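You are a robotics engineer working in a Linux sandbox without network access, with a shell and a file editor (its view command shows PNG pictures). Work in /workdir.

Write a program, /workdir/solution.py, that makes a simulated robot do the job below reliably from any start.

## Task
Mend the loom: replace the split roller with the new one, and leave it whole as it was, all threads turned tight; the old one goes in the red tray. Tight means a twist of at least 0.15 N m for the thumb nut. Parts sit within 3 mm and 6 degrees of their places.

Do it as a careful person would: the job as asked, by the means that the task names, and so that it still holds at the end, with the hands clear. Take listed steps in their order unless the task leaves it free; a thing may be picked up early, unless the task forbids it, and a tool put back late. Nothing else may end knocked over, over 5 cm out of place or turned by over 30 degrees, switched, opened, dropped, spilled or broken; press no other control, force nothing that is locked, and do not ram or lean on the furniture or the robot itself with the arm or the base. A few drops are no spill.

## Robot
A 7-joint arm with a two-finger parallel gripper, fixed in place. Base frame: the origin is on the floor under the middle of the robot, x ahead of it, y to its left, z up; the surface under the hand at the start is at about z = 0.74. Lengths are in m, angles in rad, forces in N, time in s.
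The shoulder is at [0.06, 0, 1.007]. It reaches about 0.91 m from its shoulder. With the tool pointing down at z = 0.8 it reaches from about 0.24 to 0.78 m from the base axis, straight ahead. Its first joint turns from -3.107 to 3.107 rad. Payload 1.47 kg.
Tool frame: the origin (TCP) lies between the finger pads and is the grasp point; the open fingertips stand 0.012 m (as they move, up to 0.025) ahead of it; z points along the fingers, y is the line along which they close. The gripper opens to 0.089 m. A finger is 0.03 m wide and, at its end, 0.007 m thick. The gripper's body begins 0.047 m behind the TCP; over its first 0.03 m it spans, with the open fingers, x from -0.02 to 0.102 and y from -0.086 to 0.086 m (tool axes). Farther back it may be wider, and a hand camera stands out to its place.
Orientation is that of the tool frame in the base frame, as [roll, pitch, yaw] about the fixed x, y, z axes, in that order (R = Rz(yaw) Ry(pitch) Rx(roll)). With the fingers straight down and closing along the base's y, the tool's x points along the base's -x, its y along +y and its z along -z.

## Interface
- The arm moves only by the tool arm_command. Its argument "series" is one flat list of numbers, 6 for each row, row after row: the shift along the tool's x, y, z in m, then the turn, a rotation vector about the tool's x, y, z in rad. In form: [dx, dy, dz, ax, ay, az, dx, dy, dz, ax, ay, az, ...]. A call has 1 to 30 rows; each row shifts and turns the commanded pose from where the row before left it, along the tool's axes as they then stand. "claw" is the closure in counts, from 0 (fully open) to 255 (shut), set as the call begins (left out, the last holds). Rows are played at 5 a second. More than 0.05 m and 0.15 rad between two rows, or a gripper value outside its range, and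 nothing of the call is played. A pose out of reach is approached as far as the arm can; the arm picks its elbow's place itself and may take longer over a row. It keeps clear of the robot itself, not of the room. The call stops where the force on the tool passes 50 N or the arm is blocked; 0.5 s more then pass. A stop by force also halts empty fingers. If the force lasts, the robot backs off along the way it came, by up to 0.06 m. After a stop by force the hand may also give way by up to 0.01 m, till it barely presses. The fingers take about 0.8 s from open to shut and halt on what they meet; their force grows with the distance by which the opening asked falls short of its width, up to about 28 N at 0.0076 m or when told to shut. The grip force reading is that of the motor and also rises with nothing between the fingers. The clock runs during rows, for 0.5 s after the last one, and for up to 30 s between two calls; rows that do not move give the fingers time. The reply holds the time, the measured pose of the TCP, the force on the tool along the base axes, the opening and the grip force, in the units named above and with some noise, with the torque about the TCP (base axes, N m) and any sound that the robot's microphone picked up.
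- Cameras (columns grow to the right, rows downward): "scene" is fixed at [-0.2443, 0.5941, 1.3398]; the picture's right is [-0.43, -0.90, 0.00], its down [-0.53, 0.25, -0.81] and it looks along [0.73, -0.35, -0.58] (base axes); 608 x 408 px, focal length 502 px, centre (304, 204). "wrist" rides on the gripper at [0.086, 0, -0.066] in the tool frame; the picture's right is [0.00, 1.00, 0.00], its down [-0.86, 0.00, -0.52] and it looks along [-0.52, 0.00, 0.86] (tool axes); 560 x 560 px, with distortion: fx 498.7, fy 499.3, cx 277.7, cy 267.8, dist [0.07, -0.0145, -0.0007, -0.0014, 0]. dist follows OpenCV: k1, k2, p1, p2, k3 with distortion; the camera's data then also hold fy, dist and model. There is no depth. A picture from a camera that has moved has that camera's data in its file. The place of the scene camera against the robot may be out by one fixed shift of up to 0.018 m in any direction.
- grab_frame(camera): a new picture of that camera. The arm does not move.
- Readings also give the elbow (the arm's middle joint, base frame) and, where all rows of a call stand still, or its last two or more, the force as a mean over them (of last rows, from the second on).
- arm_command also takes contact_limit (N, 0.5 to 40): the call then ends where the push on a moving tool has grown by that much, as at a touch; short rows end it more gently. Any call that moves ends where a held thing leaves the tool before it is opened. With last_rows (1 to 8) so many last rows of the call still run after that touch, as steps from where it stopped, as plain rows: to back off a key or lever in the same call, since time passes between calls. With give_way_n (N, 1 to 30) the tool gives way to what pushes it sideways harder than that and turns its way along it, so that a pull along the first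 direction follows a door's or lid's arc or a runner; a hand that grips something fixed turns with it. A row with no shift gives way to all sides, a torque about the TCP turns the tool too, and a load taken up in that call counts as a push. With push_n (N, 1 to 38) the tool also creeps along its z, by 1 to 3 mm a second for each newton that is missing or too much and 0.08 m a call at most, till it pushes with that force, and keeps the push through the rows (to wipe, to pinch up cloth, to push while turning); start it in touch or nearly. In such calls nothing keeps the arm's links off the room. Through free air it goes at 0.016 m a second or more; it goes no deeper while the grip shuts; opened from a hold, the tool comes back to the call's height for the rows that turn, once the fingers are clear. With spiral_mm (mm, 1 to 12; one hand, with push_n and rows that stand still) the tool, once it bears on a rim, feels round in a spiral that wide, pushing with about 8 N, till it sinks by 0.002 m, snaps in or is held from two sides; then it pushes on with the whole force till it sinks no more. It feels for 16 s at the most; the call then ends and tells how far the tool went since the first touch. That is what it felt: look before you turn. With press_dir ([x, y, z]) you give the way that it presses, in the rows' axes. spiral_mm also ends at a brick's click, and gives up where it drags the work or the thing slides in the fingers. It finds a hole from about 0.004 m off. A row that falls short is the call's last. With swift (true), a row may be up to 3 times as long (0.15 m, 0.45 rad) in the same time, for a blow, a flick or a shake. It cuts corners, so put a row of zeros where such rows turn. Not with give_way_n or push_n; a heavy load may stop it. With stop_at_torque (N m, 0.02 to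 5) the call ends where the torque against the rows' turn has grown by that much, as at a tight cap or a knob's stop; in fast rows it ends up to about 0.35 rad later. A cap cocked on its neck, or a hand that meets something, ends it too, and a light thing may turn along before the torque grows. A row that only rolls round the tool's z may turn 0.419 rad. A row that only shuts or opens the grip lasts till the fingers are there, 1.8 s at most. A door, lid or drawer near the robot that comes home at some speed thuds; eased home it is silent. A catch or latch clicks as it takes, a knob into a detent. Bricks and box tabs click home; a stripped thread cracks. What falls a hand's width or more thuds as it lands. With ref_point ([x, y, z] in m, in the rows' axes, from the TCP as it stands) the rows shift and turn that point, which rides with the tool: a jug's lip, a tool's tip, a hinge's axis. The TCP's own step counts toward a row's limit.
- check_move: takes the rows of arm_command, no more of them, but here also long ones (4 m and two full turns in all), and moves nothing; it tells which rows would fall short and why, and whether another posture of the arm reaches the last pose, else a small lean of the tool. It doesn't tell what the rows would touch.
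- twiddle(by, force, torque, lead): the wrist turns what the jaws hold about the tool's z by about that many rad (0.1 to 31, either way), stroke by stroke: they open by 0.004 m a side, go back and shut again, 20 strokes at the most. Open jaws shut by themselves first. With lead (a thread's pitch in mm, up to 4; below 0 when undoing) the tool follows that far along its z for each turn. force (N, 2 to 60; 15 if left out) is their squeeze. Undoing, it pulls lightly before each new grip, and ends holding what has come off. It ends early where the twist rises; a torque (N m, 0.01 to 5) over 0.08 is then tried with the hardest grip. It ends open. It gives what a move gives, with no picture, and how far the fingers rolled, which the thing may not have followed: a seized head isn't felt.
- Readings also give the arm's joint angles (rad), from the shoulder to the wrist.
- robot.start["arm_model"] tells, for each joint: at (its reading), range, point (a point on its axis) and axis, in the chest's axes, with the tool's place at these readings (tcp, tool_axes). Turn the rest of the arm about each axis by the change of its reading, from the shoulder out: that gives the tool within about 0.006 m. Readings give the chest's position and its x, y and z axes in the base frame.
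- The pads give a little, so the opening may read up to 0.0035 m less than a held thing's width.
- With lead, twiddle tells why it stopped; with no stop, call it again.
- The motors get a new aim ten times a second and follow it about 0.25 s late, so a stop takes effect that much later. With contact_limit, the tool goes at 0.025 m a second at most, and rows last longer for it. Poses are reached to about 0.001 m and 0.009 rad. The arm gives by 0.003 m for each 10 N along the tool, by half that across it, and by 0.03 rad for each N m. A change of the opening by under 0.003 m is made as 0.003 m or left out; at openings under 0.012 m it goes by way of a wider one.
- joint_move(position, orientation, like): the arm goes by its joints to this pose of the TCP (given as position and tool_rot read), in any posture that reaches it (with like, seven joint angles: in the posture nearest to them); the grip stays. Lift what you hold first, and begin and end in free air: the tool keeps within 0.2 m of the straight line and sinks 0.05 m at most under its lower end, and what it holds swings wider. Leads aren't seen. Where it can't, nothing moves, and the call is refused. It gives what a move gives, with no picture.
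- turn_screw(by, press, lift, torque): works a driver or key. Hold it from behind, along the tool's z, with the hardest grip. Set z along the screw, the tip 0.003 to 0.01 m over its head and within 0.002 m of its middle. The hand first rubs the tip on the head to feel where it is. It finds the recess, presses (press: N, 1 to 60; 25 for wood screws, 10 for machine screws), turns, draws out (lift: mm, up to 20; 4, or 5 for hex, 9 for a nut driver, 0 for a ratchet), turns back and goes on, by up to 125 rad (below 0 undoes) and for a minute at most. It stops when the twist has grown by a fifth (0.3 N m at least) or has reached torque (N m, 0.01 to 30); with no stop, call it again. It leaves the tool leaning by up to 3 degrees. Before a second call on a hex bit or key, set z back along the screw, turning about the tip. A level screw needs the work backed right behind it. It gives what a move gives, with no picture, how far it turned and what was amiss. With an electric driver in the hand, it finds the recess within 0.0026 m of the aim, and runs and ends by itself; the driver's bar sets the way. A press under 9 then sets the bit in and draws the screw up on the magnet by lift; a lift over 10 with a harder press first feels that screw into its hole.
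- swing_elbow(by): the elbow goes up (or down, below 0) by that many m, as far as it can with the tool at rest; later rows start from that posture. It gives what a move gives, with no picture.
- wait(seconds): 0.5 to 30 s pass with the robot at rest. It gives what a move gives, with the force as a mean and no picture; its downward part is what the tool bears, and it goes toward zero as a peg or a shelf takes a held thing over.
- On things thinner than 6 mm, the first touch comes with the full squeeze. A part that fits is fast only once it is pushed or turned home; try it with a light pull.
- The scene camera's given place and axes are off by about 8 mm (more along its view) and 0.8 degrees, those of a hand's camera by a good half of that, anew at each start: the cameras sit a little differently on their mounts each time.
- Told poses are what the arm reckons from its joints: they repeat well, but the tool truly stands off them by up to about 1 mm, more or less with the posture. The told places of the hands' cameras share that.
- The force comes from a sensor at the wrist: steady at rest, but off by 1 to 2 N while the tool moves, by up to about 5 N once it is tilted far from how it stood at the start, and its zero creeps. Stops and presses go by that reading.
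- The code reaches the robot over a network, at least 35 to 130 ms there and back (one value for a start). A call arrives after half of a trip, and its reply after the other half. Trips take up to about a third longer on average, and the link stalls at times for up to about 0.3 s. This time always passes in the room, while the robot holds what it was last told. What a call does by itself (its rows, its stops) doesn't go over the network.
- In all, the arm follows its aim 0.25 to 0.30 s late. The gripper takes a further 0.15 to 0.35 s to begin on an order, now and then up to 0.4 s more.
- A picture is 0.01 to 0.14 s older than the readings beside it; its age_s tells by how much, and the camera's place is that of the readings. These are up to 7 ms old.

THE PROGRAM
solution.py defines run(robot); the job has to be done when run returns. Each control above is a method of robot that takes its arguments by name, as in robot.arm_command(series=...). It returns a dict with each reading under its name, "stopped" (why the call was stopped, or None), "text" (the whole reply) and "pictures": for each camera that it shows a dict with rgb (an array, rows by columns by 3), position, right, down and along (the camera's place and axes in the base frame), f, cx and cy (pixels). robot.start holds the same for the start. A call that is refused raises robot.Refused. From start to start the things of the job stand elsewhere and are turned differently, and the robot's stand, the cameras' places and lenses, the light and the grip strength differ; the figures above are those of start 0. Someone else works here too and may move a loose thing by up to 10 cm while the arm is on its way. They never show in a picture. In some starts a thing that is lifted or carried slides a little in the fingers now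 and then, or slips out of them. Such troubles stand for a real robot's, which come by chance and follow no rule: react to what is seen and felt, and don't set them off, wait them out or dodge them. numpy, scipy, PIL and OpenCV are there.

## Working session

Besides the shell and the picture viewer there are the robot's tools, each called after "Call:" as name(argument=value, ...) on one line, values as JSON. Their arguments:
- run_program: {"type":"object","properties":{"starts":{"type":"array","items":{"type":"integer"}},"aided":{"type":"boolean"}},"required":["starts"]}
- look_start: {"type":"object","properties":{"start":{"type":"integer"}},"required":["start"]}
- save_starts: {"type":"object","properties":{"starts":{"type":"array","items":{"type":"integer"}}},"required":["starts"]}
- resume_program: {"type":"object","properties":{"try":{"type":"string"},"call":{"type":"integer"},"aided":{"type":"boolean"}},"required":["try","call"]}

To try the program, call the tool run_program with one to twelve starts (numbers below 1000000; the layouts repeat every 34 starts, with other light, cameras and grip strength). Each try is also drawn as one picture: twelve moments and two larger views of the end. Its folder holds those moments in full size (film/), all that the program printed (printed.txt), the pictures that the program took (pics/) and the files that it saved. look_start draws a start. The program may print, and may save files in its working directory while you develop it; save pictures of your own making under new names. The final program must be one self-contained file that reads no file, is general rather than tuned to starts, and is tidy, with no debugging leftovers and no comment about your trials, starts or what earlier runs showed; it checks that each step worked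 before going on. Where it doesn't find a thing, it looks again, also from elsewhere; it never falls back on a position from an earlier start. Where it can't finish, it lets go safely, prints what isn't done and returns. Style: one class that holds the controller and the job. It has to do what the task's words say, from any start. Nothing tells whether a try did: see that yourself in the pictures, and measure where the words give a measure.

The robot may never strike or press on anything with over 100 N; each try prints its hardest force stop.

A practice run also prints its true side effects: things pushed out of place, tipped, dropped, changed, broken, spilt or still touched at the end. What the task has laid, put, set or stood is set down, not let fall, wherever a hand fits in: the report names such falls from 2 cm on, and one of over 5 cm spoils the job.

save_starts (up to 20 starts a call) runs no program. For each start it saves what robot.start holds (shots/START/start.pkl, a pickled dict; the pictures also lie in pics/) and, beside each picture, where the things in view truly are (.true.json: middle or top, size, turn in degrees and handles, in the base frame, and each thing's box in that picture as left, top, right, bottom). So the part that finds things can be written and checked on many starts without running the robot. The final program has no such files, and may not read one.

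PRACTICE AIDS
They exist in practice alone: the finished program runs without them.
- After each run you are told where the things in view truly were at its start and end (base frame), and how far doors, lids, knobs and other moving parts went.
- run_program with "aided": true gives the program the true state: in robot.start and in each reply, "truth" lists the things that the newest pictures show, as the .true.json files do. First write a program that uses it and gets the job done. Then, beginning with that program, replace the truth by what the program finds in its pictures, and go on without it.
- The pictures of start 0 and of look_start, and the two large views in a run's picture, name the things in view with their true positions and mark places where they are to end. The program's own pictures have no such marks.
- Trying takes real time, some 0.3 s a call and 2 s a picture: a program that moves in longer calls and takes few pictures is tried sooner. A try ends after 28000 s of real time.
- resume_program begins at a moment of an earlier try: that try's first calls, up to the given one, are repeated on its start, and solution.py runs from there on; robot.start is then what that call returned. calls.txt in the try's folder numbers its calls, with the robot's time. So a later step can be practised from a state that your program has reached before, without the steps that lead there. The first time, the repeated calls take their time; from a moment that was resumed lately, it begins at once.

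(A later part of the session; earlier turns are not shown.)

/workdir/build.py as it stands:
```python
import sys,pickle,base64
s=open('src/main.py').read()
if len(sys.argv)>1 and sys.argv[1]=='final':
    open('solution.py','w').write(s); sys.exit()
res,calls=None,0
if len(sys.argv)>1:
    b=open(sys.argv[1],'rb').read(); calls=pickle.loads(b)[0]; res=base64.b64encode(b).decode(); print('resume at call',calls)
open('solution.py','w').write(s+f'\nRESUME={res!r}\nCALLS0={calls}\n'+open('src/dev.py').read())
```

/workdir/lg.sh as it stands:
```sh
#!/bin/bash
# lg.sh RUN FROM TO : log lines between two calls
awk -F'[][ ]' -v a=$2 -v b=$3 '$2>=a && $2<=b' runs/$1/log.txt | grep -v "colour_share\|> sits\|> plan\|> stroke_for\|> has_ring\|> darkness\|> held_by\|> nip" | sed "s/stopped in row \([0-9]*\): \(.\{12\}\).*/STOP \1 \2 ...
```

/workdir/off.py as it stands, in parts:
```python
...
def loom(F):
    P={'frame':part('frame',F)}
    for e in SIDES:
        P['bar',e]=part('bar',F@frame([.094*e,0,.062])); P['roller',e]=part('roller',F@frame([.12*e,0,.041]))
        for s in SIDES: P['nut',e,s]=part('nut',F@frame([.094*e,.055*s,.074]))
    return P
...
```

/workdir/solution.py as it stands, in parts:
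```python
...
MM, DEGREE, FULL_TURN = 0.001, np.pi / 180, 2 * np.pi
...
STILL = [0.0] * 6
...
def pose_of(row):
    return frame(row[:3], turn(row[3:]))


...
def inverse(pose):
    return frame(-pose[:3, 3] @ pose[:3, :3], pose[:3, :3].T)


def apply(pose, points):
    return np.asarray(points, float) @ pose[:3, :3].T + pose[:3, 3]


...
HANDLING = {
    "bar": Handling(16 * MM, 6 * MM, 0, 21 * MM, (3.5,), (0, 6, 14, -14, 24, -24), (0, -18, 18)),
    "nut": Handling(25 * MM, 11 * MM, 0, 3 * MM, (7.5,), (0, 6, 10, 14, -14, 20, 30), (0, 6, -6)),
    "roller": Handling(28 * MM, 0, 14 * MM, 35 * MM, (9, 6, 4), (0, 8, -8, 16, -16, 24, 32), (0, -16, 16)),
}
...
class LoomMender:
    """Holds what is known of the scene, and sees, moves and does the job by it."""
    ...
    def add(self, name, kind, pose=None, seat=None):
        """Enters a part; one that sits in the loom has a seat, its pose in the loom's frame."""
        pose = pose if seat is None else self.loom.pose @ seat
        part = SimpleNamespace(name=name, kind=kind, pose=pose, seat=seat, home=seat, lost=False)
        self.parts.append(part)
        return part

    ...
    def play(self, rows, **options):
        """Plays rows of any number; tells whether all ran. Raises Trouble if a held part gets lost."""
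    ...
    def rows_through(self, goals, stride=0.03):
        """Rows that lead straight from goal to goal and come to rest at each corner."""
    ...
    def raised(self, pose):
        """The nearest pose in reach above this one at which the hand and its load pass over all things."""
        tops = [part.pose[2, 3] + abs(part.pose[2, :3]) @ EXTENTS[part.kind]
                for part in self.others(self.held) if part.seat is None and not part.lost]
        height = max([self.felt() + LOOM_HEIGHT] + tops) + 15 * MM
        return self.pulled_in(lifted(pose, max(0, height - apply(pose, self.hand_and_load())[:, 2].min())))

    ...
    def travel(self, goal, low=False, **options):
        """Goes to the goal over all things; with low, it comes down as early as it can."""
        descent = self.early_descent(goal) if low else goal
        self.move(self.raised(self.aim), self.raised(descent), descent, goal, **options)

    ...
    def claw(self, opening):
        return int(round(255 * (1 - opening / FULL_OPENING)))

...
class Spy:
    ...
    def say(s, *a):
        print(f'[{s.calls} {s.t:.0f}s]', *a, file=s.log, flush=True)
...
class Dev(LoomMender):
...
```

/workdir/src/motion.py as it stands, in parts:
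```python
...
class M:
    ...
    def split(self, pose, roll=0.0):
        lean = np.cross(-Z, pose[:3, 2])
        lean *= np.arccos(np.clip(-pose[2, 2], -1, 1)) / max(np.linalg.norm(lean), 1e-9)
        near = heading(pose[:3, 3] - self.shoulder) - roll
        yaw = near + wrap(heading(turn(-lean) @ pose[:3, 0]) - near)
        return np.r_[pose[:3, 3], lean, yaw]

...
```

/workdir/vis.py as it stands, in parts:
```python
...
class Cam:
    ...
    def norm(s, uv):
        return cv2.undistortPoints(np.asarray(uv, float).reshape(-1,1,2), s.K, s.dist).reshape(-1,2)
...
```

```bash
cd /workdir && ./lg.sh 049_start209 175 999 200; cat src/inject.py; cat t17.py | head -60; cat drops.py | head -30
```

```text
[175 319s] snap 5
[175 319s] recognise [3, 4, 5] thumb nut ('at', array([502.7, 334.4, 785.1]), 'tilt', 180.0, 'err', array([ 0.7, -0.6, -0.9])) cpu 11.9
[175 319s] = examine True
[175 319s] > lay_aside thumb nut
[175 319s] plan 8.01 [ 0. -11.2 -13. -0. 2823.6 -1377.2] 0.041 spin 0.0 cpu 1.5
[175 319s] > take thumb nut
[176 337s] . 20 {'claw': 137} [451.8 363.5 834.8] F [0.01, 0.28, 0.18] T -0.04 w 0.0409 q7 2.416 Q[ 0.5 0.6 0.6 2. -1.3 1.3 2.4] 
[177 337s] snap 6
[177 337s] fit [6] nut 1 0.59 moved [-0.3 -0.1 -0. 0. -0. -0. ] err [ 0.4 -0.5 -0.9]
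[178 338s] . 2 [474.9 350.1 813.1] F [-0.2, 0.4, 0.3] T -0.03 w 0.0409 q7 2.429 Q[ 0.5 0.6 0.6 2. -1.4 1.3 2.4] 
[179 341s] . 9 {'cl': 3.0} [492.9 340.1 797.9] F [-0.3, 0.1, 0.4] T 0.01 w 0.0409 q7 2.438 Q[ 0.5 0.6 0.6 2. -1.4 1.2 2.4] 
[180 342s] . 1 {'claw': 255} [492.8 340. 797.9] F [-0.07, 0.26, 0.35] T -0.05 w 0.0245 q7 2.438 Q[ 0.5 0.6 0.6 2. -1.4 1.2 2.4] 
[181 343s] . 3 {'cl': 5} [492.6 339.8 805.6] F [0.0, 0.3, 0.1] T -0.03 w 0.0245 q7 2.424 Q[ 0.5 0.6 0.6 2. -1.4 1.2 2.4] 
[181 343s] > draw_out
[182 345s] . 3 {'cl': 3.0} [488.6 348.6 805.2] F [-0.1, 0.5, -0.3] T -0.05 w 0.0245 q7 2.424 Q[ 0.5 0.6 0.6 1.9 -1.4 1.3 2.4] 
[182 345s] > set_down
[183 352s] . 30 [393.5 240.1 887.1] F [-0.4, 0.2, -0.2] T 0.01 w 0.0241 q7 -1.292 
[184 354s] . 5 [393.7 239.7 811. ] F [0.18, 0.44, -0.38] T -0.01 w 0.0241 q7 -0.998 
[185 354s] snap 7
[186 356s] . 8 {'cl': 3.0} [394.3 240.3 787.4] F [0.1, 0.3, 0.1] T -0.01 w 0.0241 q7 -0.888 
[187 358s] . 16 {'cl': 3.0} [394.6 239.9 781.6] F [-0.1, 0.5, 0.8] T -0.02 w 0.0241 q7 -0.866 Q[-0. 0.3 0.8 2.4 -0.9 0.7 -0.9] ['STOP 7 the force on
[188 359s] . 10 {'cl': 3.0} [394.4 239.9 781.6] F [-0.8, 0.6, 1.1] T -0.02 w 0.0241 q7 -0.866 Q[-0. 0.3 0.8 2.4 -0.9 0.7 -0.9] ['STOP 2 the force on
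[188 359s] > let_go
[189 360s] . 1 {'claw': 137} [394.4 239.9 781.6] F [-0.25, 0.62, 0.46] T -0.01 w 0.0413 q7 -0.866 Q[-0. 0.3 0.8 2.4 -0.9 0.7 -0.9] 
[190 362s] . 6 [378.4 255.8 836.8] F [-0.39, 0.42, 0.62] T -0.02 w 0.0413 q7 -1.054 
[190 362s] > find thumb nut
[191 367s] . 22 {'claw': 0} [ 367.7 209. 1010. ] F [-0.12, 0.42, 0.33] T -0.03 w 0.0886 q7 -0.443 
[192 367s] snap 8
[192 367s] recognise [8] thumb nut ('at', array([391.8, 241.6, 751.5]), 'tilt', 0.0, 'err', array([-0.2, -0.4, -0.5])) cpu 2.6
[192 367s] > examine thumb nut
[193 373s] . 17 {'claw': 0} [422.6 198.2 927.5] F [-0.21, 0.42, 0.25] T 0.0 w 0.0886 q7 1.166 Q[-0.7 -0.3 1.1 2.3 0.3 1. 1.2] 
[194 373s] snap 9
[195 379s] . 25 {'claw': 0} [361.3 285.2 927.9] F [-0.34, 0.61, 0.33] T 0.0 w 0.0886 q7 -1.56 
[196 379s] snap 10
[197 383s] . 17 {'claw': 0} [376.2 228.7 933.9] F [-0.07, 0.45, 0.47] T -0.03 w 0.0886 q7 -0.567 
[198 383s] snap 11
[198 383s] recognise [9, 10, 11] thumb nut ('at', array([391.9, 241.9, 751.5]), 'tilt', 0.0, 'err', array([-0.1, -0.1, -0.5])) cpu 13.8
[198 383s] = examine True
[198 383s] END

# fault injection (development only): open the fingers part-way through a carry
_rng = None
_left = {'new roller': 1, 'spring bar': 2, 'split roller': 1}
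def _travel(s, goal, **options):
    global _rng
    if _rng is None: _rng = np.random.default_rng(int(s.robot.start['pictures']['wrist']['rgb'].sum()) % 100000)
    if s.held and _left.get(s.held.name, 0) and (s.held.name != 'spring bar' or _left['spring bar'] == 2 or s.new.seat is not None):
        _left[s.held.name] -= 1
        rows = s.rows_through([s.raised(s.aim), s.raised(goal)])
        k = int(_rng.integers(min(3, len(rows)), len(rows) + 1))
        s.play(rows[:k]); s.robot.say(' ! inject', s.held.name, 'at', apply(inverse(s.loom.pose), s.held.pose[:3, 3]) * 1000)
        s.play([STILL], claw=s.claw(HANDLING[s.held.kind].width + 8 * MM)); s.play([STILL], claw=255)
    return LoomMender.travel(s, goal, **options)
Dev.travel = _travel
"""plans for recorded loose-part situations, old model against new"""
import re,glob,time,sys,importlib.util
import viz
from viz import *
spec=importlib.util.spec_from_file_location('old','src/main_v6.py'); O=importlib.util.module_from_spec(spec); spec.loader.exec_module(O)
cases=[]
for f in sorted(glob.glob('runs/03[0135]_*/log.txt')+glob.glob('runs/040_*/log.txt')):
    run=f.split('/')[1]; L=open(f).read().split('\n'); want=None
    for l in L:
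        m=re.search(r"recognise \[\d+, \d+, (\d+)\] (.*?) \('at', array\(\[(.*?)\]",l)
        if m and int(m.group(1))>12: cases.append((run,int(m.group(1)),m.group(2),np.array(eval(m.group(3)))/1000))
print(len(cases)); k=int(sys.argv[1])
for run,n,name,at in cases[k::2]:
    try: m,v=load(run,n+1)
    except FileNotFoundError: continue
    st=pickle.load(open(sorted(glob.glob(f'runs/{run}/state*.pkl'))[-1],'rb'))[2]
    for a in ('shoulder','arm_length','hand_length','hand_offset'): setattr(m,a,st[a])
    m.failed=[]; m.held=None
    P=[p for p in m.parts if p.name==name and p.pose is not None and np.linalg.norm(p.pose[:3,3]-at)<.004]
    if not P or m.tray.pose is None: continue
    part=P[0]; out=[]
    for cls in (O.LoomMender,M.LoomMender):
        m.__class__=cls
        if part.kind=='roller':
            ch=m.plan(part,m.in_tray() if 'split' in name else [(0,m.loom.pose@part.home)],m.grips('roller')); t=0
        else:
            pl,ch=m.plan_rescue(part); t=round(np.degrees(M.tilt_of(pl[0][1]))) if pl else None
        out.append((t,round(float(ch[0].cost),1)) if ch else None)
    if (out[0] is None)!=(out[1] is None) or out[1] is None or out[0][0]!=out[1][0] or out[1][1]>out[0][1]+1:
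        print(run,n,name,(M.apply(M.inverse(m.loom.pose),at)*1000).round(),round(np.degrees(M.tilt_of(part.pose))),out,flush=True)
import sys,re,glob,pickle
from viz import *
ims=[]
for run in sorted(sum([glob.glob('runs/'+a) for a in sys.argv[1:]],[])):
    L=open(run+'/log.txt').read().split('\n')
    for i,l in enumerate(L):
        if 'held thing left' in l or ('slipped' in l and ' ! ' in l and not any('held thing left' in x or 'slipped' in x for x in L[i-3:i])):
            if '] F' not in l: l=[x for x in L[:i] if '] F' in x][-1]
            name=next(re.search(r'the (.*) slipped',x)[1] for x in L[i:i+6] if 'slipped' in x)
            snaps=[int(x.split()[-1]) for x in L[i:] if ' snap ' in x]
            r=run.split('/')[1]; m,v=load(r,snaps[0]); part=[p for p in m.parts if p.lost and p.name==name][0]
            known=[p.pose[:3,3] for p in m.parts if p is not part and p.pose is not None and p.kind==part.kind]
            for n in snaps[:6]:
                m2,v=load(r,n)
                T=[t for t in v.truth if 'centre' in t and t['name'].split()[-1]==name.split()[-1] and all(np.linalg.norm(np.array(t['centre'])-k)>0.014 for k in known)]
                if T: break
            t=T[0] if T else None
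            print(r,l.split(']')[0],name,re.search(r'\. (\d+)',l)[1],re.findall(r'row \d+',l),'hand',(M.apply(M.inverse(m.loom.pose),np.array(re.search(r'\[([-\d. ]+)\] F',l)[1].split(),float)/1000)*1000).round(),'->',t and ((M.apply(M.inverse(m.loom.pose),t['centre'])*1000).round(),t['yaw']+45,t.get('tilt')))
            if t:
                c=m2.project(v,np.array(t['centre'])).astype(int).clip(110,450); ims.append(v.raw[c[1]-110:c[1]+110,c[0]-110:c[0]+110,::-1])
if ims: sheet(ims,6,'o.png')
```

```bash
cd /workdir && sed -i "s#src/main_v6.py#src/main_v8.py#; s#glob.glob('runs/040_\*/log.txt')#glob.glob('runs/04[0148]_*/log.txt')#" t17.py && (timeout 560 python t17.py 0 > a0.txt 2>&1 & timeout 560 python t17.py 1 > a1.txt 2>&1; wait); cat a0.txt a1.txt
```

```text
163
163
035_start125 54 split roller [163.  -8.  14.] 0 [None, None]
035_start136 62 split roller [213.  11.  13.] 0 [None, None]
```

```bash
cd /workdir && cat > src/inject2.py <<'E'

# fault injection (development only): open the fingers while a nut is over the loom
_rng = None
_done = set()
def _travel(s, goal, low=False, **options):
    global _rng
    if _rng is None: _rng = np.random.default_rng(int(s.robot.start['pictures']['wrist']['rgb'].sum()) % 100000)
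    if s.held and s.held.kind == 'nut' and s.count in (3, 8, 9) and s.count not in _done:
        _done.add(s.count)
        a, b = s.raised(s.aim), s.raised(goal)
        rows = s.rows_through([a, b], 0.012); pose = s.aim; ks = []
        for k, r in enumerate(rows):
            pose = pose @ pose_of(np.array(r)); p = apply(inverse(s.loom.pose), (pose @ s.in_hand)[:3, 3])
            if abs(p[1]) < 0.058 and p[2] > 0.095: ks.append(k + 1)
        if ks:
            s.play(rows[:int(_rng.choice(ks))]); s.robot.say(' ! inject', s.held.name, 'at', apply(inverse(s.loom.pose), s.held.pose[:3, 3]) * 1000)
            s.play([STILL], claw=s.claw(HANDLING[s.held.kind].width + 8 * MM)); s.play([STILL], claw=255)
    return LoomMender.travel(s, goal, low, **options)
Dev.travel = _travel
E
python build.py && cat src/inject2.py >> solution.py
```

```text
(no output)
```

Call:
run_program(starts=[153,154,155,156,157,158,159,160,161,162], aided=true)

```text
start 153: the program ran to its end; ended at 1194 s after 573 calls; force stops 0; side effects: none; picture: runs/050_start153/film.png
truly, at the start (base frame, m): roller middle [0.399, 0.569, 0.793], turned 45.0 degrees; spring bar middle [0.418, 0.551, 0.823], turned -45.0 degrees; roller middle [0.299, 0.701, 0.766], turned -174.0 degrees; spring bar middle [0.551, 0.418, 0.823], turned -45.0 degrees; thumb nut middle [0.379, 0.512, 0.834], turned -45.0 degrees; thumb nut middle [0.457, 0.59, 0.834], turned -45.0 degrees; thumb nut middle [0.512, 0.379, 0.834], turned -45.0 degrees; thumb nut middle [0.59, 0.457, 0.834], turned -45.0 degrees; split roller middle [0.569, 0.4, 0.793], turned 45.0 degrees; scrap tray top [0.679, 0.283, 0.756], turned -45.0 degrees; loom frame middle [0.484, 0.484, 0.793], turned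 -45.0 degrees; green project board middle [0.474, 0.445, 0.748], turned -45.0 degrees
truly, at the end (base frame, m): roller middle [0.403, 0.566, 0.793], turned 45.0 degrees; spring bar middle [0.421, 0.547, 0.823], turned -45.0 degrees; roller middle [0.572, 0.395, 0.793], turned -135.0 degrees; spring bar middle [0.554, 0.413, 0.823], turned -45.0 degrees; thumb nut middle [0.382, 0.509, 0.834], turned -67.0 degrees; thumb nut middle [0.46, 0.586, 0.834], turned -68.0 degrees; thumb nut middle [0.514, 0.375, 0.834], turned -64.0 degrees; thumb nut middle [0.593, 0.452, 0.834], turned 114.0 degrees; split roller middle [0.68, 0.282, 0.77], turned 45.0 degrees; scrap tray top [0.679, 0.283, 0.756], turned -45.0 degrees; loom frame middle [0.487, 0.48, 0.793], turned -45.0 degrees; green project board middle [0.474, 0.445, 0.748], turned -45.0 degrees; red tray middle [0.679, 0.283, 0.763], turned -45.0 degrees; leaflet middle [0.724, 0.675, 0.873], turned -34.0 degrees
Trying again: the thumb nut slipped out of the fingers.
Trying again: the fingers met something on their way to the thumb nut.
Trying again: the thumb nut slipped out of the fingers.
Trying again: the thumb nut slipped out of the fingers.
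Trying again: the thumb nut slipped out of the fingers.
A thumb nut is tight at 0.29 N m.
Trying again: the thumb nut slipped out of the fingers.
A thumb nut is tight at 0.30 N m.
A thumb nut is tight at 0.27 N m.
A thumb nut is tight at 0.31 N m.
The loom is mended.

start 154: the program ran to its end; ended at 1059 s after 529 calls; force stops 0; side effects: none; picture: runs/050_start154/film.png
truly, at the start (base frame, m): roller middle [0.364, 0.605, 0.793], turned 45.0 degrees; spring bar middle [0.383, 0.586, 0.823], turned -45.0 degrees; roller middle [0.302, 0.759, 0.766], turned 114.0 degrees; spring bar middle [0.515, 0.453, 0.823], turned -45.0 degrees; thumb nut middle [0.344, 0.547, 0.834], turned -45.0 degrees; thumb nut middle [0.421, 0.625, 0.834], turned -45.0 degrees; thumb nut middle [0.477, 0.414, 0.834], turned -45.0 degrees; thumb nut middle [0.554, 0.492, 0.834], turned -45.0 degrees; split roller middle [0.534, 0.435, 0.793], turned 45.0 degrees; scrap tray top [0.643, 0.318, 0.756], turned -45.0 degrees; red tray middle [0.643, 0.318, 0.763], turned -45.0 degrees; green project board middle [0.438, 0.481, 0.748], turned -45.0 degrees; loom frame middle [0.449, 0.52, 0.793], turned -45.0 degrees
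truly, at the end (base frame, m): roller middle [0.364, 0.603, 0.793], turned 44.0 degrees; spring bar middle [0.382, 0.584, 0.823], turned -46.0 degrees; roller middle [0.531, 0.431, 0.793], turned 44.0 degrees; spring bar middle [0.513, 0.449, 0.823], turned -46.0 degrees; thumb nut middle [0.343, 0.546, 0.834], turned -64.0 degrees; thumb nut middle [0.421, 0.623, 0.834], turned -67.0 degrees; thumb nut middle [0.474, 0.412, 0.834], turned 86.0 degrees; thumb nut middle [0.553, 0.489, 0.834], turned -171.0 degrees; split roller middle [0.643, 0.317, 0.77], turned 45.0 degrees; scrap tray top [0.643, 0.318, 0.756], turned -45.0 degrees; loom frame middle [0.448, 0.517, 0.793], turned -46.0 degrees; green project board middle [0.438, 0.481, 0.748], turned -45.0 degrees; red tray middle [0.643, 0.318, 0.763], turned -45.0 degrees; leaflet middle [0.695, 0.683, 0.873], turned -42.0 degrees
Trying again: the thumb nut slipped out of the fingers.
Trying again: the thumb nut slipped out of the fingers.
A thumb nut is tight at 0.27 N m.
Trying again: the thumb nut is not where it was.
Trying again: the thumb nut slipped out of the fingers.
A thumb nut is tight at 0.29 N m.
A thumb nut is tight at 0.28 N m.
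A thumb nut is tight at 0.28 N m.
The loom is mended.

start 155: the program ran to its end; ended at 1151 s after 551 calls; force stops 0; side effects: none; picture: runs/050_start155/film.png
truly, at the start (base frame, m): roller middle [0.364, 0.463, 0.793], turned 45.0 degrees; spring bar middle [0.383, 0.445, 0.823], turned -45.0 degrees; roller middle [0.236, 0.433, 0.766], turned 134.0 degrees; spring bar middle [0.515, 0.312, 0.823], turned -45.0 degrees; thumb nut middle [0.344, 0.406, 0.834], turned -45.0 degrees; thumb nut middle [0.421, 0.484, 0.834], turned -45.0 degrees; thumb nut middle [0.477, 0.273, 0.834], turned -45.0 degrees; thumb nut middle [0.554, 0.351, 0.834], turned -45.0 degrees; split roller middle [0.534, 0.294, 0.793], turned 45.0 degrees; scrap tray top [0.643, 0.177, 0.756], turned -45.0 degrees; loom frame middle [0.449, 0.378, 0.793], turned -45.0 degrees; green project board middle [0.438, 0.339, 0.748], turned -45.0 degrees
truly, at the end (base frame, m): spring bar middle [0.381, 0.444, 0.823], turned -46.0 degrees; roller middle [0.529, 0.29, 0.793], turned 45.0 degrees; spring bar middle [0.512, 0.309, 0.823], turned -46.0 degrees; thumb nut middle [0.341, 0.405, 0.834], turned -67.0 degrees; thumb nut middle [0.473, 0.271, 0.834], turned 117.0 degrees; thumb nut middle [0.552, 0.348, 0.834], turned -158.0 degrees; split roller middle [0.641, 0.174, 0.77], turned 45.0 degrees; scrap tray top [0.643, 0.177, 0.756], turned -45.0 degrees; loom frame middle [0.447, 0.377, 0.793], turned -46.0 degrees; green project board middle [0.438, 0.339, 0.748], turned -45.0 degrees; red tray middle [0.643, 0.177, 0.763], turned -45.0 degrees; leaflet middle [0.762, 0.512, 0.873], turned -29.0 degrees
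Trying again: the thumb nut slipped out of the fingers.
Trying again: the thumb nut slipped out of the fingers.
Trying again: the thumb nut slipped out of the fingers.
Trying again: the thumb nut slipped out of the fingers.
Trying again: the thumb nut slipped out of the fingers.
A thumb nut is tight at 0.28 N m.
Trying again: the thumb nut slipped out of the fingers.
A thumb nut is tight at 0.32 N m.
A thumb nut is tight at 0.28 N m.
A thumb nut is tight at 0.27 N m.
The loom is mended.

start 156: the program ran to its end; ended at 868 s after 468 calls; force stops 0; side effects: none; picture: runs/050_start156/film.png
truly, at the start (base frame, m): roller middle [0.329, 0.499, 0.793], turned 45.0 degrees; spring bar middle [0.347, 0.48, 0.823], turned -45.0 degrees; roller middle [0.192, 0.52, 0.766], turned 116.0 degrees; spring bar middle [0.48, 0.347, 0.823], turned -45.0 degrees; thumb nut middle [0.308, 0.441, 0.834], turned -45.0 degrees; thumb nut middle [0.386, 0.519, 0.834], turned -45.0 degrees; thumb nut middle [0.441, 0.308, 0.834], turned -45.0 degrees; thumb nut middle [0.519, 0.386, 0.834], turned -45.0 degrees; split roller middle [0.498, 0.329, 0.793], turned 45.0 degrees; scrap tray top [0.608, 0.212, 0.756], turned -45.0 degrees; red tray middle [0.608, 0.212, 0.763], turned -45.0 degrees; green project board middle [0.403, 0.375, 0.748], turned -45.0 degrees; loom frame middle [0.414, 0.414, 0.793], turned -45.0 degrees
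truly, at the end (base frame, m): roller middle [0.329, 0.499, 0.793], turned 46.0 degrees; spring bar middle [0.348, 0.481, 0.823], turned -44.0 degrees; roller middle [0.5, 0.331, 0.793], turned 45.0 degrees; spring bar middle [0.482, 0.35, 0.823], turned -45.0 degrees; thumb nut middle [0.309, 0.442, 0.834], turned -66.0 degrees; thumb nut middle [0.386, 0.52, 0.834], turned -67.0 degrees; thumb nut middle [0.443, 0.31, 0.834], turned -63.0 degrees; thumb nut middle [0.52, 0.388, 0.834], turned 68.0 degrees; split roller middle [0.607, 0.213, 0.77], turned 45.0 degrees; loom frame middle [0.415, 0.415, 0.793], turned -44.0 degrees; green project board middle [0.403, 0.375, 0.748], turned -45.0 degrees; red tray middle [0.608, 0.212, 0.763], turned -45.0 degrees; leaflet middle [0.679, 0.563, 0.873], turned -61.0 degrees
Trying again: the thumb nut slipped out of the fingers.
Trying again: the thumb nut slipped out of the fingers.
A thumb nut is tight at 0.31 N m.
Trying again: the thumb nut slipped out of the fingers.
A thumb nut is tight at 0.25 N m.
A thumb nut is tight at 0.27 N m.
A thumb nut is tight at 0.29 N m.
The loom is mended.

start 157: the program ran to its end; ended at 1044 s after 526 calls; force stops 0; side effects: none; picture: runs/050_start157/film.png
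truly, at the start (base frame, m): roller middle [0.258, 0.499, 0.793], turned 45.0 degrees; spring bar middle [0.277, 0.48, 0.823], turned -45.0 degrees; roller middle [0.094, 0.537, 0.766], turned -29.0 degrees; spring bar middle [0.409, 0.347, 0.823], turned -45.0 degrees; thumb nut middle [0.238, 0.441, 0.834], turned -45.0 degrees; thumb nut middle [0.315, 0.519, 0.834], turned -45.0 degrees; thumb nut middle [0.371, 0.308, 0.834], turned -45.0 degrees; thumb nut middle [0.448, 0.386, 0.834], turned -45.0 degrees; split roller middle [0.428, 0.329, 0.793], turned 45.0 degrees; scrap tray top [0.537, 0.212, 0.756], turned -45.0 degrees; red tray middle [0.537, 0.212, 0.763], turned -45.0 degrees; loom frame middle [0.343, 0.414, 0.793], turned -45.0 degrees; green project board middle [0.332, 0.375, 0.748], turned -45.0 degrees; leaflet middle [0.665, 0.524, 0.873], turned -55.0 degrees
truly, at the end (base frame, m): roller middle [0.259, 0.497, 0.793], turned 45.0 degrees; spring bar middle [0.278, 0.478, 0.823], turned -45.0 degrees; roller middle [0.428, 0.326, 0.793], turned -135.0 degrees; spring bar middle [0.411, 0.344, 0.823], turned -45.0 degrees; thumb nut middle [0.238, 0.44, 0.834], turned -69.0 degrees; thumb nut middle [0.317, 0.517, 0.834], turned -66.0 degrees; thumb nut middle [0.371, 0.306, 0.834], turned -140.0 degrees; thumb nut middle [0.449, 0.383, 0.834], turned -60.0 degrees; split roller middle [0.538, 0.211, 0.77], turned 45.0 degrees; scrap tray top [0.538, 0.212, 0.756], turned -45.0 degrees; loom frame middle [0.344, 0.411, 0.793], turned -45.0 degrees; green project board middle [0.333, 0.375, 0.748], turned -45.0 degrees; red tray middle [0.538, 0.212, 0.763], turned -45.0 degrees; leaflet middle [0.665, 0.524, 0.873], turned -55.0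 degrees
Trying again: the thumb nut slipped out of the fingers.
Trying again: the thumb nut slipped out of the fingers.
A thumb nut is tight at 0.28 N m.
Trying again: the thumb nut slipped out of the fingers.
A thumb nut is tight at 0.28 N m.
A thumb nut is tight at 0.27 N m.
A thumb nut is tight at 0.28 N m.
The loom is mended.

start 158: the program ran to its end; ended at 1204 s after 571 calls; force stops 0; side effects: none; picture: runs/050_start158/film.png
truly, at the start (base frame, m): roller middle [0.435, 0.534, 0.793], turned 45.0 degrees; spring bar middle [0.453, 0.515, 0.823], turned -45.0 degrees; roller middle [0.281, 0.657, 0.766], turned -79.0 degrees; spring bar middle [0.586, 0.383, 0.823], turned -45.0 degrees; thumb nut middle [0.414, 0.477, 0.834], turned -45.0 degrees; thumb nut middle [0.492, 0.554, 0.834], turned -45.0 degrees; thumb nut middle [0.547, 0.344, 0.834], turned -45.0 degrees; thumb nut middle [0.625, 0.421, 0.834], turned -45.0 degrees; split roller middle [0.604, 0.364, 0.793], turned 45.0 degrees; scrap tray top [0.714, 0.247, 0.756], turned -45.0 degrees; green project board middle [0.509, 0.41, 0.748], turned -45.0 degrees; loom frame middle [0.52, 0.449, 0.793], turned -45.0 degrees
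truly, at the end (base frame, m): roller middle [0.432, 0.534, 0.793], turned 45.0 degrees; spring bar middle [0.45, 0.515, 0.823], turned -45.0 degrees; roller middle [0.599, 0.362, 0.793], turned -135.0 degrees; spring bar middle [0.581, 0.381, 0.823], turned -45.0 degrees; thumb nut middle [0.411, 0.477, 0.834], turned -67.0 degrees; thumb nut middle [0.489, 0.554, 0.834], turned -69.0 degrees; thumb nut middle [0.543, 0.343, 0.834], turned 159.0 degrees; thumb nut middle [0.621, 0.42, 0.834], turned -113.0 degrees; split roller middle [0.713, 0.247, 0.77], turned 45.0 degrees; loom frame middle [0.516, 0.448, 0.793], turned -45.0 degrees; green project board middle [0.509, 0.41, 0.748], turned -45.0 degrees; red tray middle [0.714, 0.248, 0.763], turned -45.0 degrees; leaflet middle [0.822, 0.565, 0.873], turned -57.0 degrees
Trying again: the thumb nut slipped out of the fingers.
Trying again: the fingers did not close on the thumb nut.
Trying again: the thumb nut slipped out of the fingers.
A thumb nut is tight at 0.28 N m.
Trying again: the thumb nut slipped out of the fingers.
A thumb nut is tight at 0.28 N m.
A thumb nut is tight at 0.33 N m.
A thumb nut is tight at 0.32 N m.
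The loom is mended.

start 159: the program ran to its end; ended at 1064 s after 534 calls; force stops 0; side effects: none; picture: runs/050_start159/film.png
truly, at the start (base frame, m): roller middle [0.364, 0.534, 0.793], turned 45.0 degrees; spring bar middle [0.383, 0.515, 0.823], turned -45.0 degrees; roller middle [0.33, 0.695, 0.766], turned -114.0 degrees; spring bar middle [0.515, 0.383, 0.823], turned -45.0 degrees; thumb nut middle [0.344, 0.477, 0.834], turned -45.0 degrees; thumb nut middle [0.421, 0.554, 0.834], turned -45.0 degrees; thumb nut middle [0.477, 0.344, 0.834], turned -45.0 degrees; thumb nut middle [0.554, 0.421, 0.834], turned -45.0 degrees; split roller middle [0.534, 0.364, 0.793], turned 45.0 degrees; scrap tray top [0.643, 0.247, 0.756], turned -45.0 degrees; green project board middle [0.438, 0.41, 0.748], turned -45.0 degrees; loom frame middle [0.449, 0.449, 0.793], turned -45.0 degrees; red tray middle [0.643, 0.247, 0.763], turned -45.0 degrees
truly, at the end (base frame, m): spring bar middle [0.379, 0.518, 0.823], turned -45.0 degrees; roller middle [0.53, 0.367, 0.793], turned -135.0 degrees; spring bar middle [0.512, 0.386, 0.823], turned -45.0 degrees; thumb nut middle [0.341, 0.479, 0.834], turned -65.0 degrees; thumb nut middle [0.474, 0.347, 0.834], turned 161.0 degrees; thumb nut middle [0.551, 0.425, 0.834], turned 84.0 degrees; split roller middle [0.642, 0.249, 0.77], turned 45.0 degrees; scrap tray top [0.643, 0.248, 0.756], turned -45.0 degrees; loom frame middle [0.446, 0.452, 0.793], turned -45.0 degrees; green project board middle [0.438, 0.41, 0.748], turned -45.0 degrees; leaflet middle [0.711, 0.523, 0.873], turned -45.0 degrees; red tray middle [0.643, 0.248, 0.763], turned -45.0 degrees
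Trying again: the thumb nut slipped out of the fingers.
Trying again: the spring bar slipped out of the fingers.
Trying again: the new roller slipped out of the fingers.
Trying again: the thumb nut slipped out of the fingers.
Trying again: the thumb nut slipped out of the fingers.
A thumb nut is tight at 0.26 N m.
Trying again: the thumb nut slipped out of the fingers.
A thumb nut is tight at 0.26 N m.
A thumb nut is tight at 0.28 N m.
A thumb nut is tight at 0.30 N m.
The loom is mended.

start 160: the program ran to its end; ended at 1163 s after 576 calls; force stops 0; side effects: none; picture: runs/050_start160/film.png
truly, at the start (base frame, m): roller middle [0.399, 0.499, 0.793], turned 45.0 degrees; spring bar middle [0.418, 0.48, 0.823], turned -45.0 degrees; roller middle [0.338, 0.664, 0.766], turned -118.0 degrees; spring bar middle [0.551, 0.347, 0.823], turned -45.0 degrees; thumb nut middle [0.379, 0.441, 0.834], turned -45.0 degrees; thumb nut middle [0.457, 0.519, 0.834], turned -45.0 degrees; thumb nut middle [0.512, 0.308, 0.834], turned -45.0 degrees; thumb nut middle [0.59, 0.386, 0.834], turned -45.0 degrees; split roller middle [0.569, 0.329, 0.793], turned 45.0 degrees; scrap tray top [0.679, 0.212, 0.756], turned -45.0 degrees; loom frame middle [0.484, 0.414, 0.793], turned -45.0 degrees; green project board middle [0.474, 0.375, 0.748], turned -45.0 degrees
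truly, at the end (base frame, m): spring bar middle [0.42, 0.48, 0.823], turned -45.0 degrees; roller middle [0.573, 0.329, 0.793], turned -135.0 degrees; spring bar middle [0.554, 0.347, 0.823], turned -45.0 degrees; thumb nut middle [0.381, 0.441, 0.834], turned -65.0 degrees; thumb nut middle [0.515, 0.308, 0.834], turned 156.0 degrees; thumb nut middle [0.592, 0.386, 0.834], turned 65.0 degrees; split roller middle [0.68, 0.212, 0.77], turned 45.0 degrees; scrap tray top [0.679, 0.212, 0.756], turned -45.0 degrees; loom frame middle [0.487, 0.413, 0.793], turned -45.0 degrees; green project board middle [0.474, 0.375, 0.748], turned -45.0 degrees; red tray middle [0.679, 0.212, 0.763], turned -45.0 degrees; leaflet middle [0.782, 0.565, 0.873], turned -49.0 degrees
Trying again: the thumb nut slipped out of the fingers.
Trying again: the thumb nut slipped out of the fingers.
Trying again: the thumb nut slipped out of the fingers.
Trying again: the thumb nut slipped out of the fingers.
A thumb nut is tight at 0.35 N m.
Trying again: the thumb nut slipped out of the fingers.
A thumb nut is tight at 0.29 N m.
A thumb nut is tight at 0.29 N m.
A thumb nut is tight at 0.27 N m.
The loom is mended.

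start 161: the program ran to its end; ended at 820 s after 453 calls; force stops 0; side effects: none; picture: runs/050_start161/film.png
truly, at the start (base frame, m): roller middle [0.364, 0.463, 0.793], turned 45.0 degrees; spring bar middle [0.383, 0.445, 0.823], turned -45.0 degrees; roller middle [0.552, 0.557, 0.754], turned -43.0 degrees; spring bar middle [0.515, 0.312, 0.823], turned -45.0 degrees; thumb nut middle [0.344, 0.406, 0.834], turned -45.0 degrees; thumb nut middle [0.421, 0.484, 0.834], turned -45.0 degrees; thumb nut middle [0.477, 0.273, 0.834], turned -45.0 degrees; thumb nut middle [0.554, 0.351, 0.834], turned -45.0 degrees; split roller middle [0.534, 0.293, 0.793], turned 45.0 degrees; scrap tray top [0.643, 0.177, 0.756], turned -45.0 degrees; loom frame middle [0.449, 0.378, 0.793], turned -45.0 degrees; green project board middle [0.438, 0.339, 0.748], turned -45.0 degrees
truly, at the end (base frame, m): roller middle [0.364, 0.464, 0.793], turned 45.0 degrees; spring bar middle [0.382, 0.446, 0.823], turned -45.0 degrees; roller middle [0.534, 0.296, 0.793], turned -135.0 degrees; spring bar middle [0.516, 0.315, 0.823], turned -45.0 degrees; thumb nut middle [0.344, 0.407, 0.834], turned -66.0 degrees; thumb nut middle [0.421, 0.485, 0.834], turned -66.0 degrees; thumb nut middle [0.477, 0.275, 0.834], turned 164.0 degrees; thumb nut middle [0.554, 0.353, 0.834], turned 169.0 degrees; split roller middle [0.643, 0.178, 0.77], turned 45.0 degrees; scrap tray top [0.644, 0.177, 0.756], turned -45.0 degrees; loom frame middle [0.449, 0.38, 0.793], turned -45.0 degrees; green project board middle [0.438, 0.34, 0.748], turned -45.0 degrees; red tray middle [0.644, 0.177, 0.763], turned -45.0 degrees; leaflet middle [0.705, 0.557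, 0.873], turned -48.0 degrees
Trying again: the thumb nut slipped out of the fingers.
Trying again: the thumb nut slipped out of the fingers.
A thumb nut is tight at 0.27 N m.
Trying again: the thumb nut slipped out of the fingers.
A thumb nut is tight at 0.28 N m.
A thumb nut is tight at 0.28 N m.
A thumb nut is tight at 0.24 N m.
The loom is mended.

start 162: the program ran to its end; ended at 1074 s after 524 calls; force stops 0; side effects: none; picture: runs/050_start162/film.png
truly, at the start (base frame, m): roller middle [0.364, 0.534, 0.793], turned 45.0 degrees; spring bar middle [0.383, 0.515, 0.823], turned -45.0 degrees; roller middle [0.303, 0.689, 0.766], turned 54.0 degrees; spring bar middle [0.515, 0.383, 0.823], turned -45.0 degrees; thumb nut middle [0.344, 0.477, 0.834], turned -45.0 degrees; thumb nut middle [0.421, 0.554, 0.834], turned -45.0 degrees; thumb nut middle [0.477, 0.344, 0.834], turned -45.0 degrees; thumb nut middle [0.554, 0.421, 0.834], turned -45.0 degrees; split roller middle [0.534, 0.364, 0.793], turned 45.0 degrees; scrap tray top [0.643, 0.247, 0.756], turned -45.0 degrees
truly, at the end (base frame, m): roller middle [0.366, 0.532, 0.793], turned 45.0 degrees; spring bar middle [0.385, 0.513, 0.823], turned -45.0 degrees; roller middle [0.536, 0.362, 0.793], turned 45.0 degrees; spring bar middle [0.518, 0.38, 0.823], turned -45.0 degrees; thumb nut middle [0.346, 0.474, 0.834], turned -68.0 degrees; thumb nut middle [0.424, 0.552, 0.834], turned -68.0 degrees; thumb nut middle [0.479, 0.341, 0.834], turned -15.0 degrees; thumb nut middle [0.557, 0.419, 0.834], turned -112.0 degrees; split roller middle [0.644, 0.247, 0.77], turned 45.0 degrees; scrap tray top [0.644, 0.247, 0.756], turned -45.0 degrees; loom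 frame middle [0.451, 0.447, 0.793], turned -45.0 degrees; green project board middle [0.439, 0.41, 0.748], turned -45.0 degrees; red tray middle [0.644, 0.247, 0.763], turned -45.0 degrees; leaflet middle [0.758, 0.584, 0.873], turned -52.0 degrees
Trying again: the thumb nut slipped out of the fingers.
Trying again: the thumb nut slipped out of the fingers.
Trying again: the fingers did not close on the thumb nut.
A thumb nut is tight at 0.29 N m.
Trying again: the thumb nut slipped out of the fingers.
A thumb nut is tight at 0.36 N m.
A thumb nut is tight at 0.32 N m.
A thumb nut is tight at 0.28 N m.
The loom is mended.
```

```bash
cd /workdir; python - <<'E'
import glob,re,numpy as np
for f in sorted(glob.glob('runs/050_*/log.txt')):
    L=open(f).read().split('\n'); name=None; mx=(0,'')
    for i,l in enumerate(L):
        m=re.search(r'> take (.*)',l)
        if m: name=m[1]
        if '> draw_out' in l and ' . ' in L[i+1]:
            p=[np.array(re.search(r'\[([-\d. ]+)\] F',x)[1].split(),float) for x in (next(x for x in L[i::-1] if '] F' in x),L[i+1])]
            print(f[5:17],l.split(']')[0],name,'shift',(p[1]-p[0]).round(),'STOP' if 'stopped' in L[i+1] else '')
        m=re.search(r'F \[([^\]]*)\]',l)
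        if m:
            F=np.linalg.norm(eval(m[1]))
            if F>mx[0]: mx=(round(F,1),l[:120])
    print(f[5:17],'max',mx)
E
grep -n "met something" runs/050_start153/log.txt | head -2; grep -n "did not close" runs/050_start158/log.txt runs/050_start162/log.txt | head
```

```text
050_start153 [193 396s thumb nut shift [20.  0. -0.] 
050_start153 [213 466s thumb nut shift [-18.  31.   1.] 
050_start153 [337 757s thumb nut shift [-8.  5.  0.] 
050_start153 max (np.float64(3.8), "[476 1050s]       . 8 {'stop_at_torque': 0.12} [513.7 375.9 859.2] F [0.0, 3.8, 0.0] T 0.03 w 0.0256 q7 1.937  ")
050_start154 max (np.float64(3.4), '[118 233s]       . 11  [554.1 490.7 861. ] F [-2.9, -1.7, 0.4] T -0.02 w 0.024 q7 -1.841  ')
050_start155 [250 598s thumb nut shift [ 9. -5.  0.] 
050_start155 max (np.float64(3.8), "[373 881s]       . 11 {'stop_at_torque': 0.12} [553.4 346.9 859.5] F [0.5, -3.8, 0.1] T 0.01 w 0.0256 q7 2.049  ")
050_start156 max (np.float64(3.6), "[304 611s]       . 11 {'stop_at_torque': 0.12} [519.9 387.9 859.2] F [2.4, -2.6, 0.3] T 0.04 w 0.024 q7 1.946  ")
050_start157 max (np.float64(3.5), "[366 794s]       . 11 {'stop_at_torque': 0.12} [448.9 384.2 859. ] F [-3.5, 0.1, 0.3] T -0.04 w 0.0257 q7 1.452 Q[ 1.8  ")
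050_start158 max (np.float64(4.4), '[100 200s]       . 11  [624.2 420.1 859.8] F [4.4, -0.1, 0.1] T -0.02 w 0.0255 q7 -1.93  ')
050_start159 [236 509s new roller shift [  0. -20.   0.] 
050_start159 max (np.float64(4.9), "[436 920s]       . 8 {'stop_at_torque': 0.12} [473.9 344.  859.3] F [-0.8, -4.7, 1.0] T 0.05 w 0.0255 q7 2.049  ")
050_start160 [180 356s thumb nut shift [-8.  5.  1.] 
050_start160 max (np.float64(3.4), "[385 873s]       . 11 {'stop_at_torque': 0.15} [591.4 385.2 859.7] F [0.9, -3.2, -0.7] T 0.03 w 0.024 q7 1.674 Q[-1.9 -1")
050_start161 [232 465s new roller shift [-30. -17.  -0.] 
050_start161 max (np.float64(3.8), "[365 692s]       . 11 {'stop_at_torque': 0.12} [476.9 274.6 858.6] F [0.7, -3.6, 1.1] T 0.02 w 0.0252 q7 2.012  ")
050_start162 max (np.float64(3.3), '[106 213s]       . 11  [554.2 422.3 861.1] F [-1.6, 0.1, 2.9] T -0.02 w 0.0256 q7 -1.698 Q[ 0.1  1.   1.   1.3 -0.8  1.3')
249:[173 343s]  ! take the fingers met something on their way to the thumb nut
250:[173 343s]  ! lay_aside the fingers met something on their way to the thumb nut
runs/050_start158/log.txt:400:[249 497s]  ! take the fingers did not close on the thumb nut
runs/050_start158/log.txt:401:[249 497s]  ! pick the fingers did not close on the thumb nut
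runs/050_start162/log.txt:498:[305 699s]  ! take the fingers did not close on the thumb nut
runs/050_start162/log.txt:499:[305 699s]  ! pick the fingers did not close on the thumb nut
```

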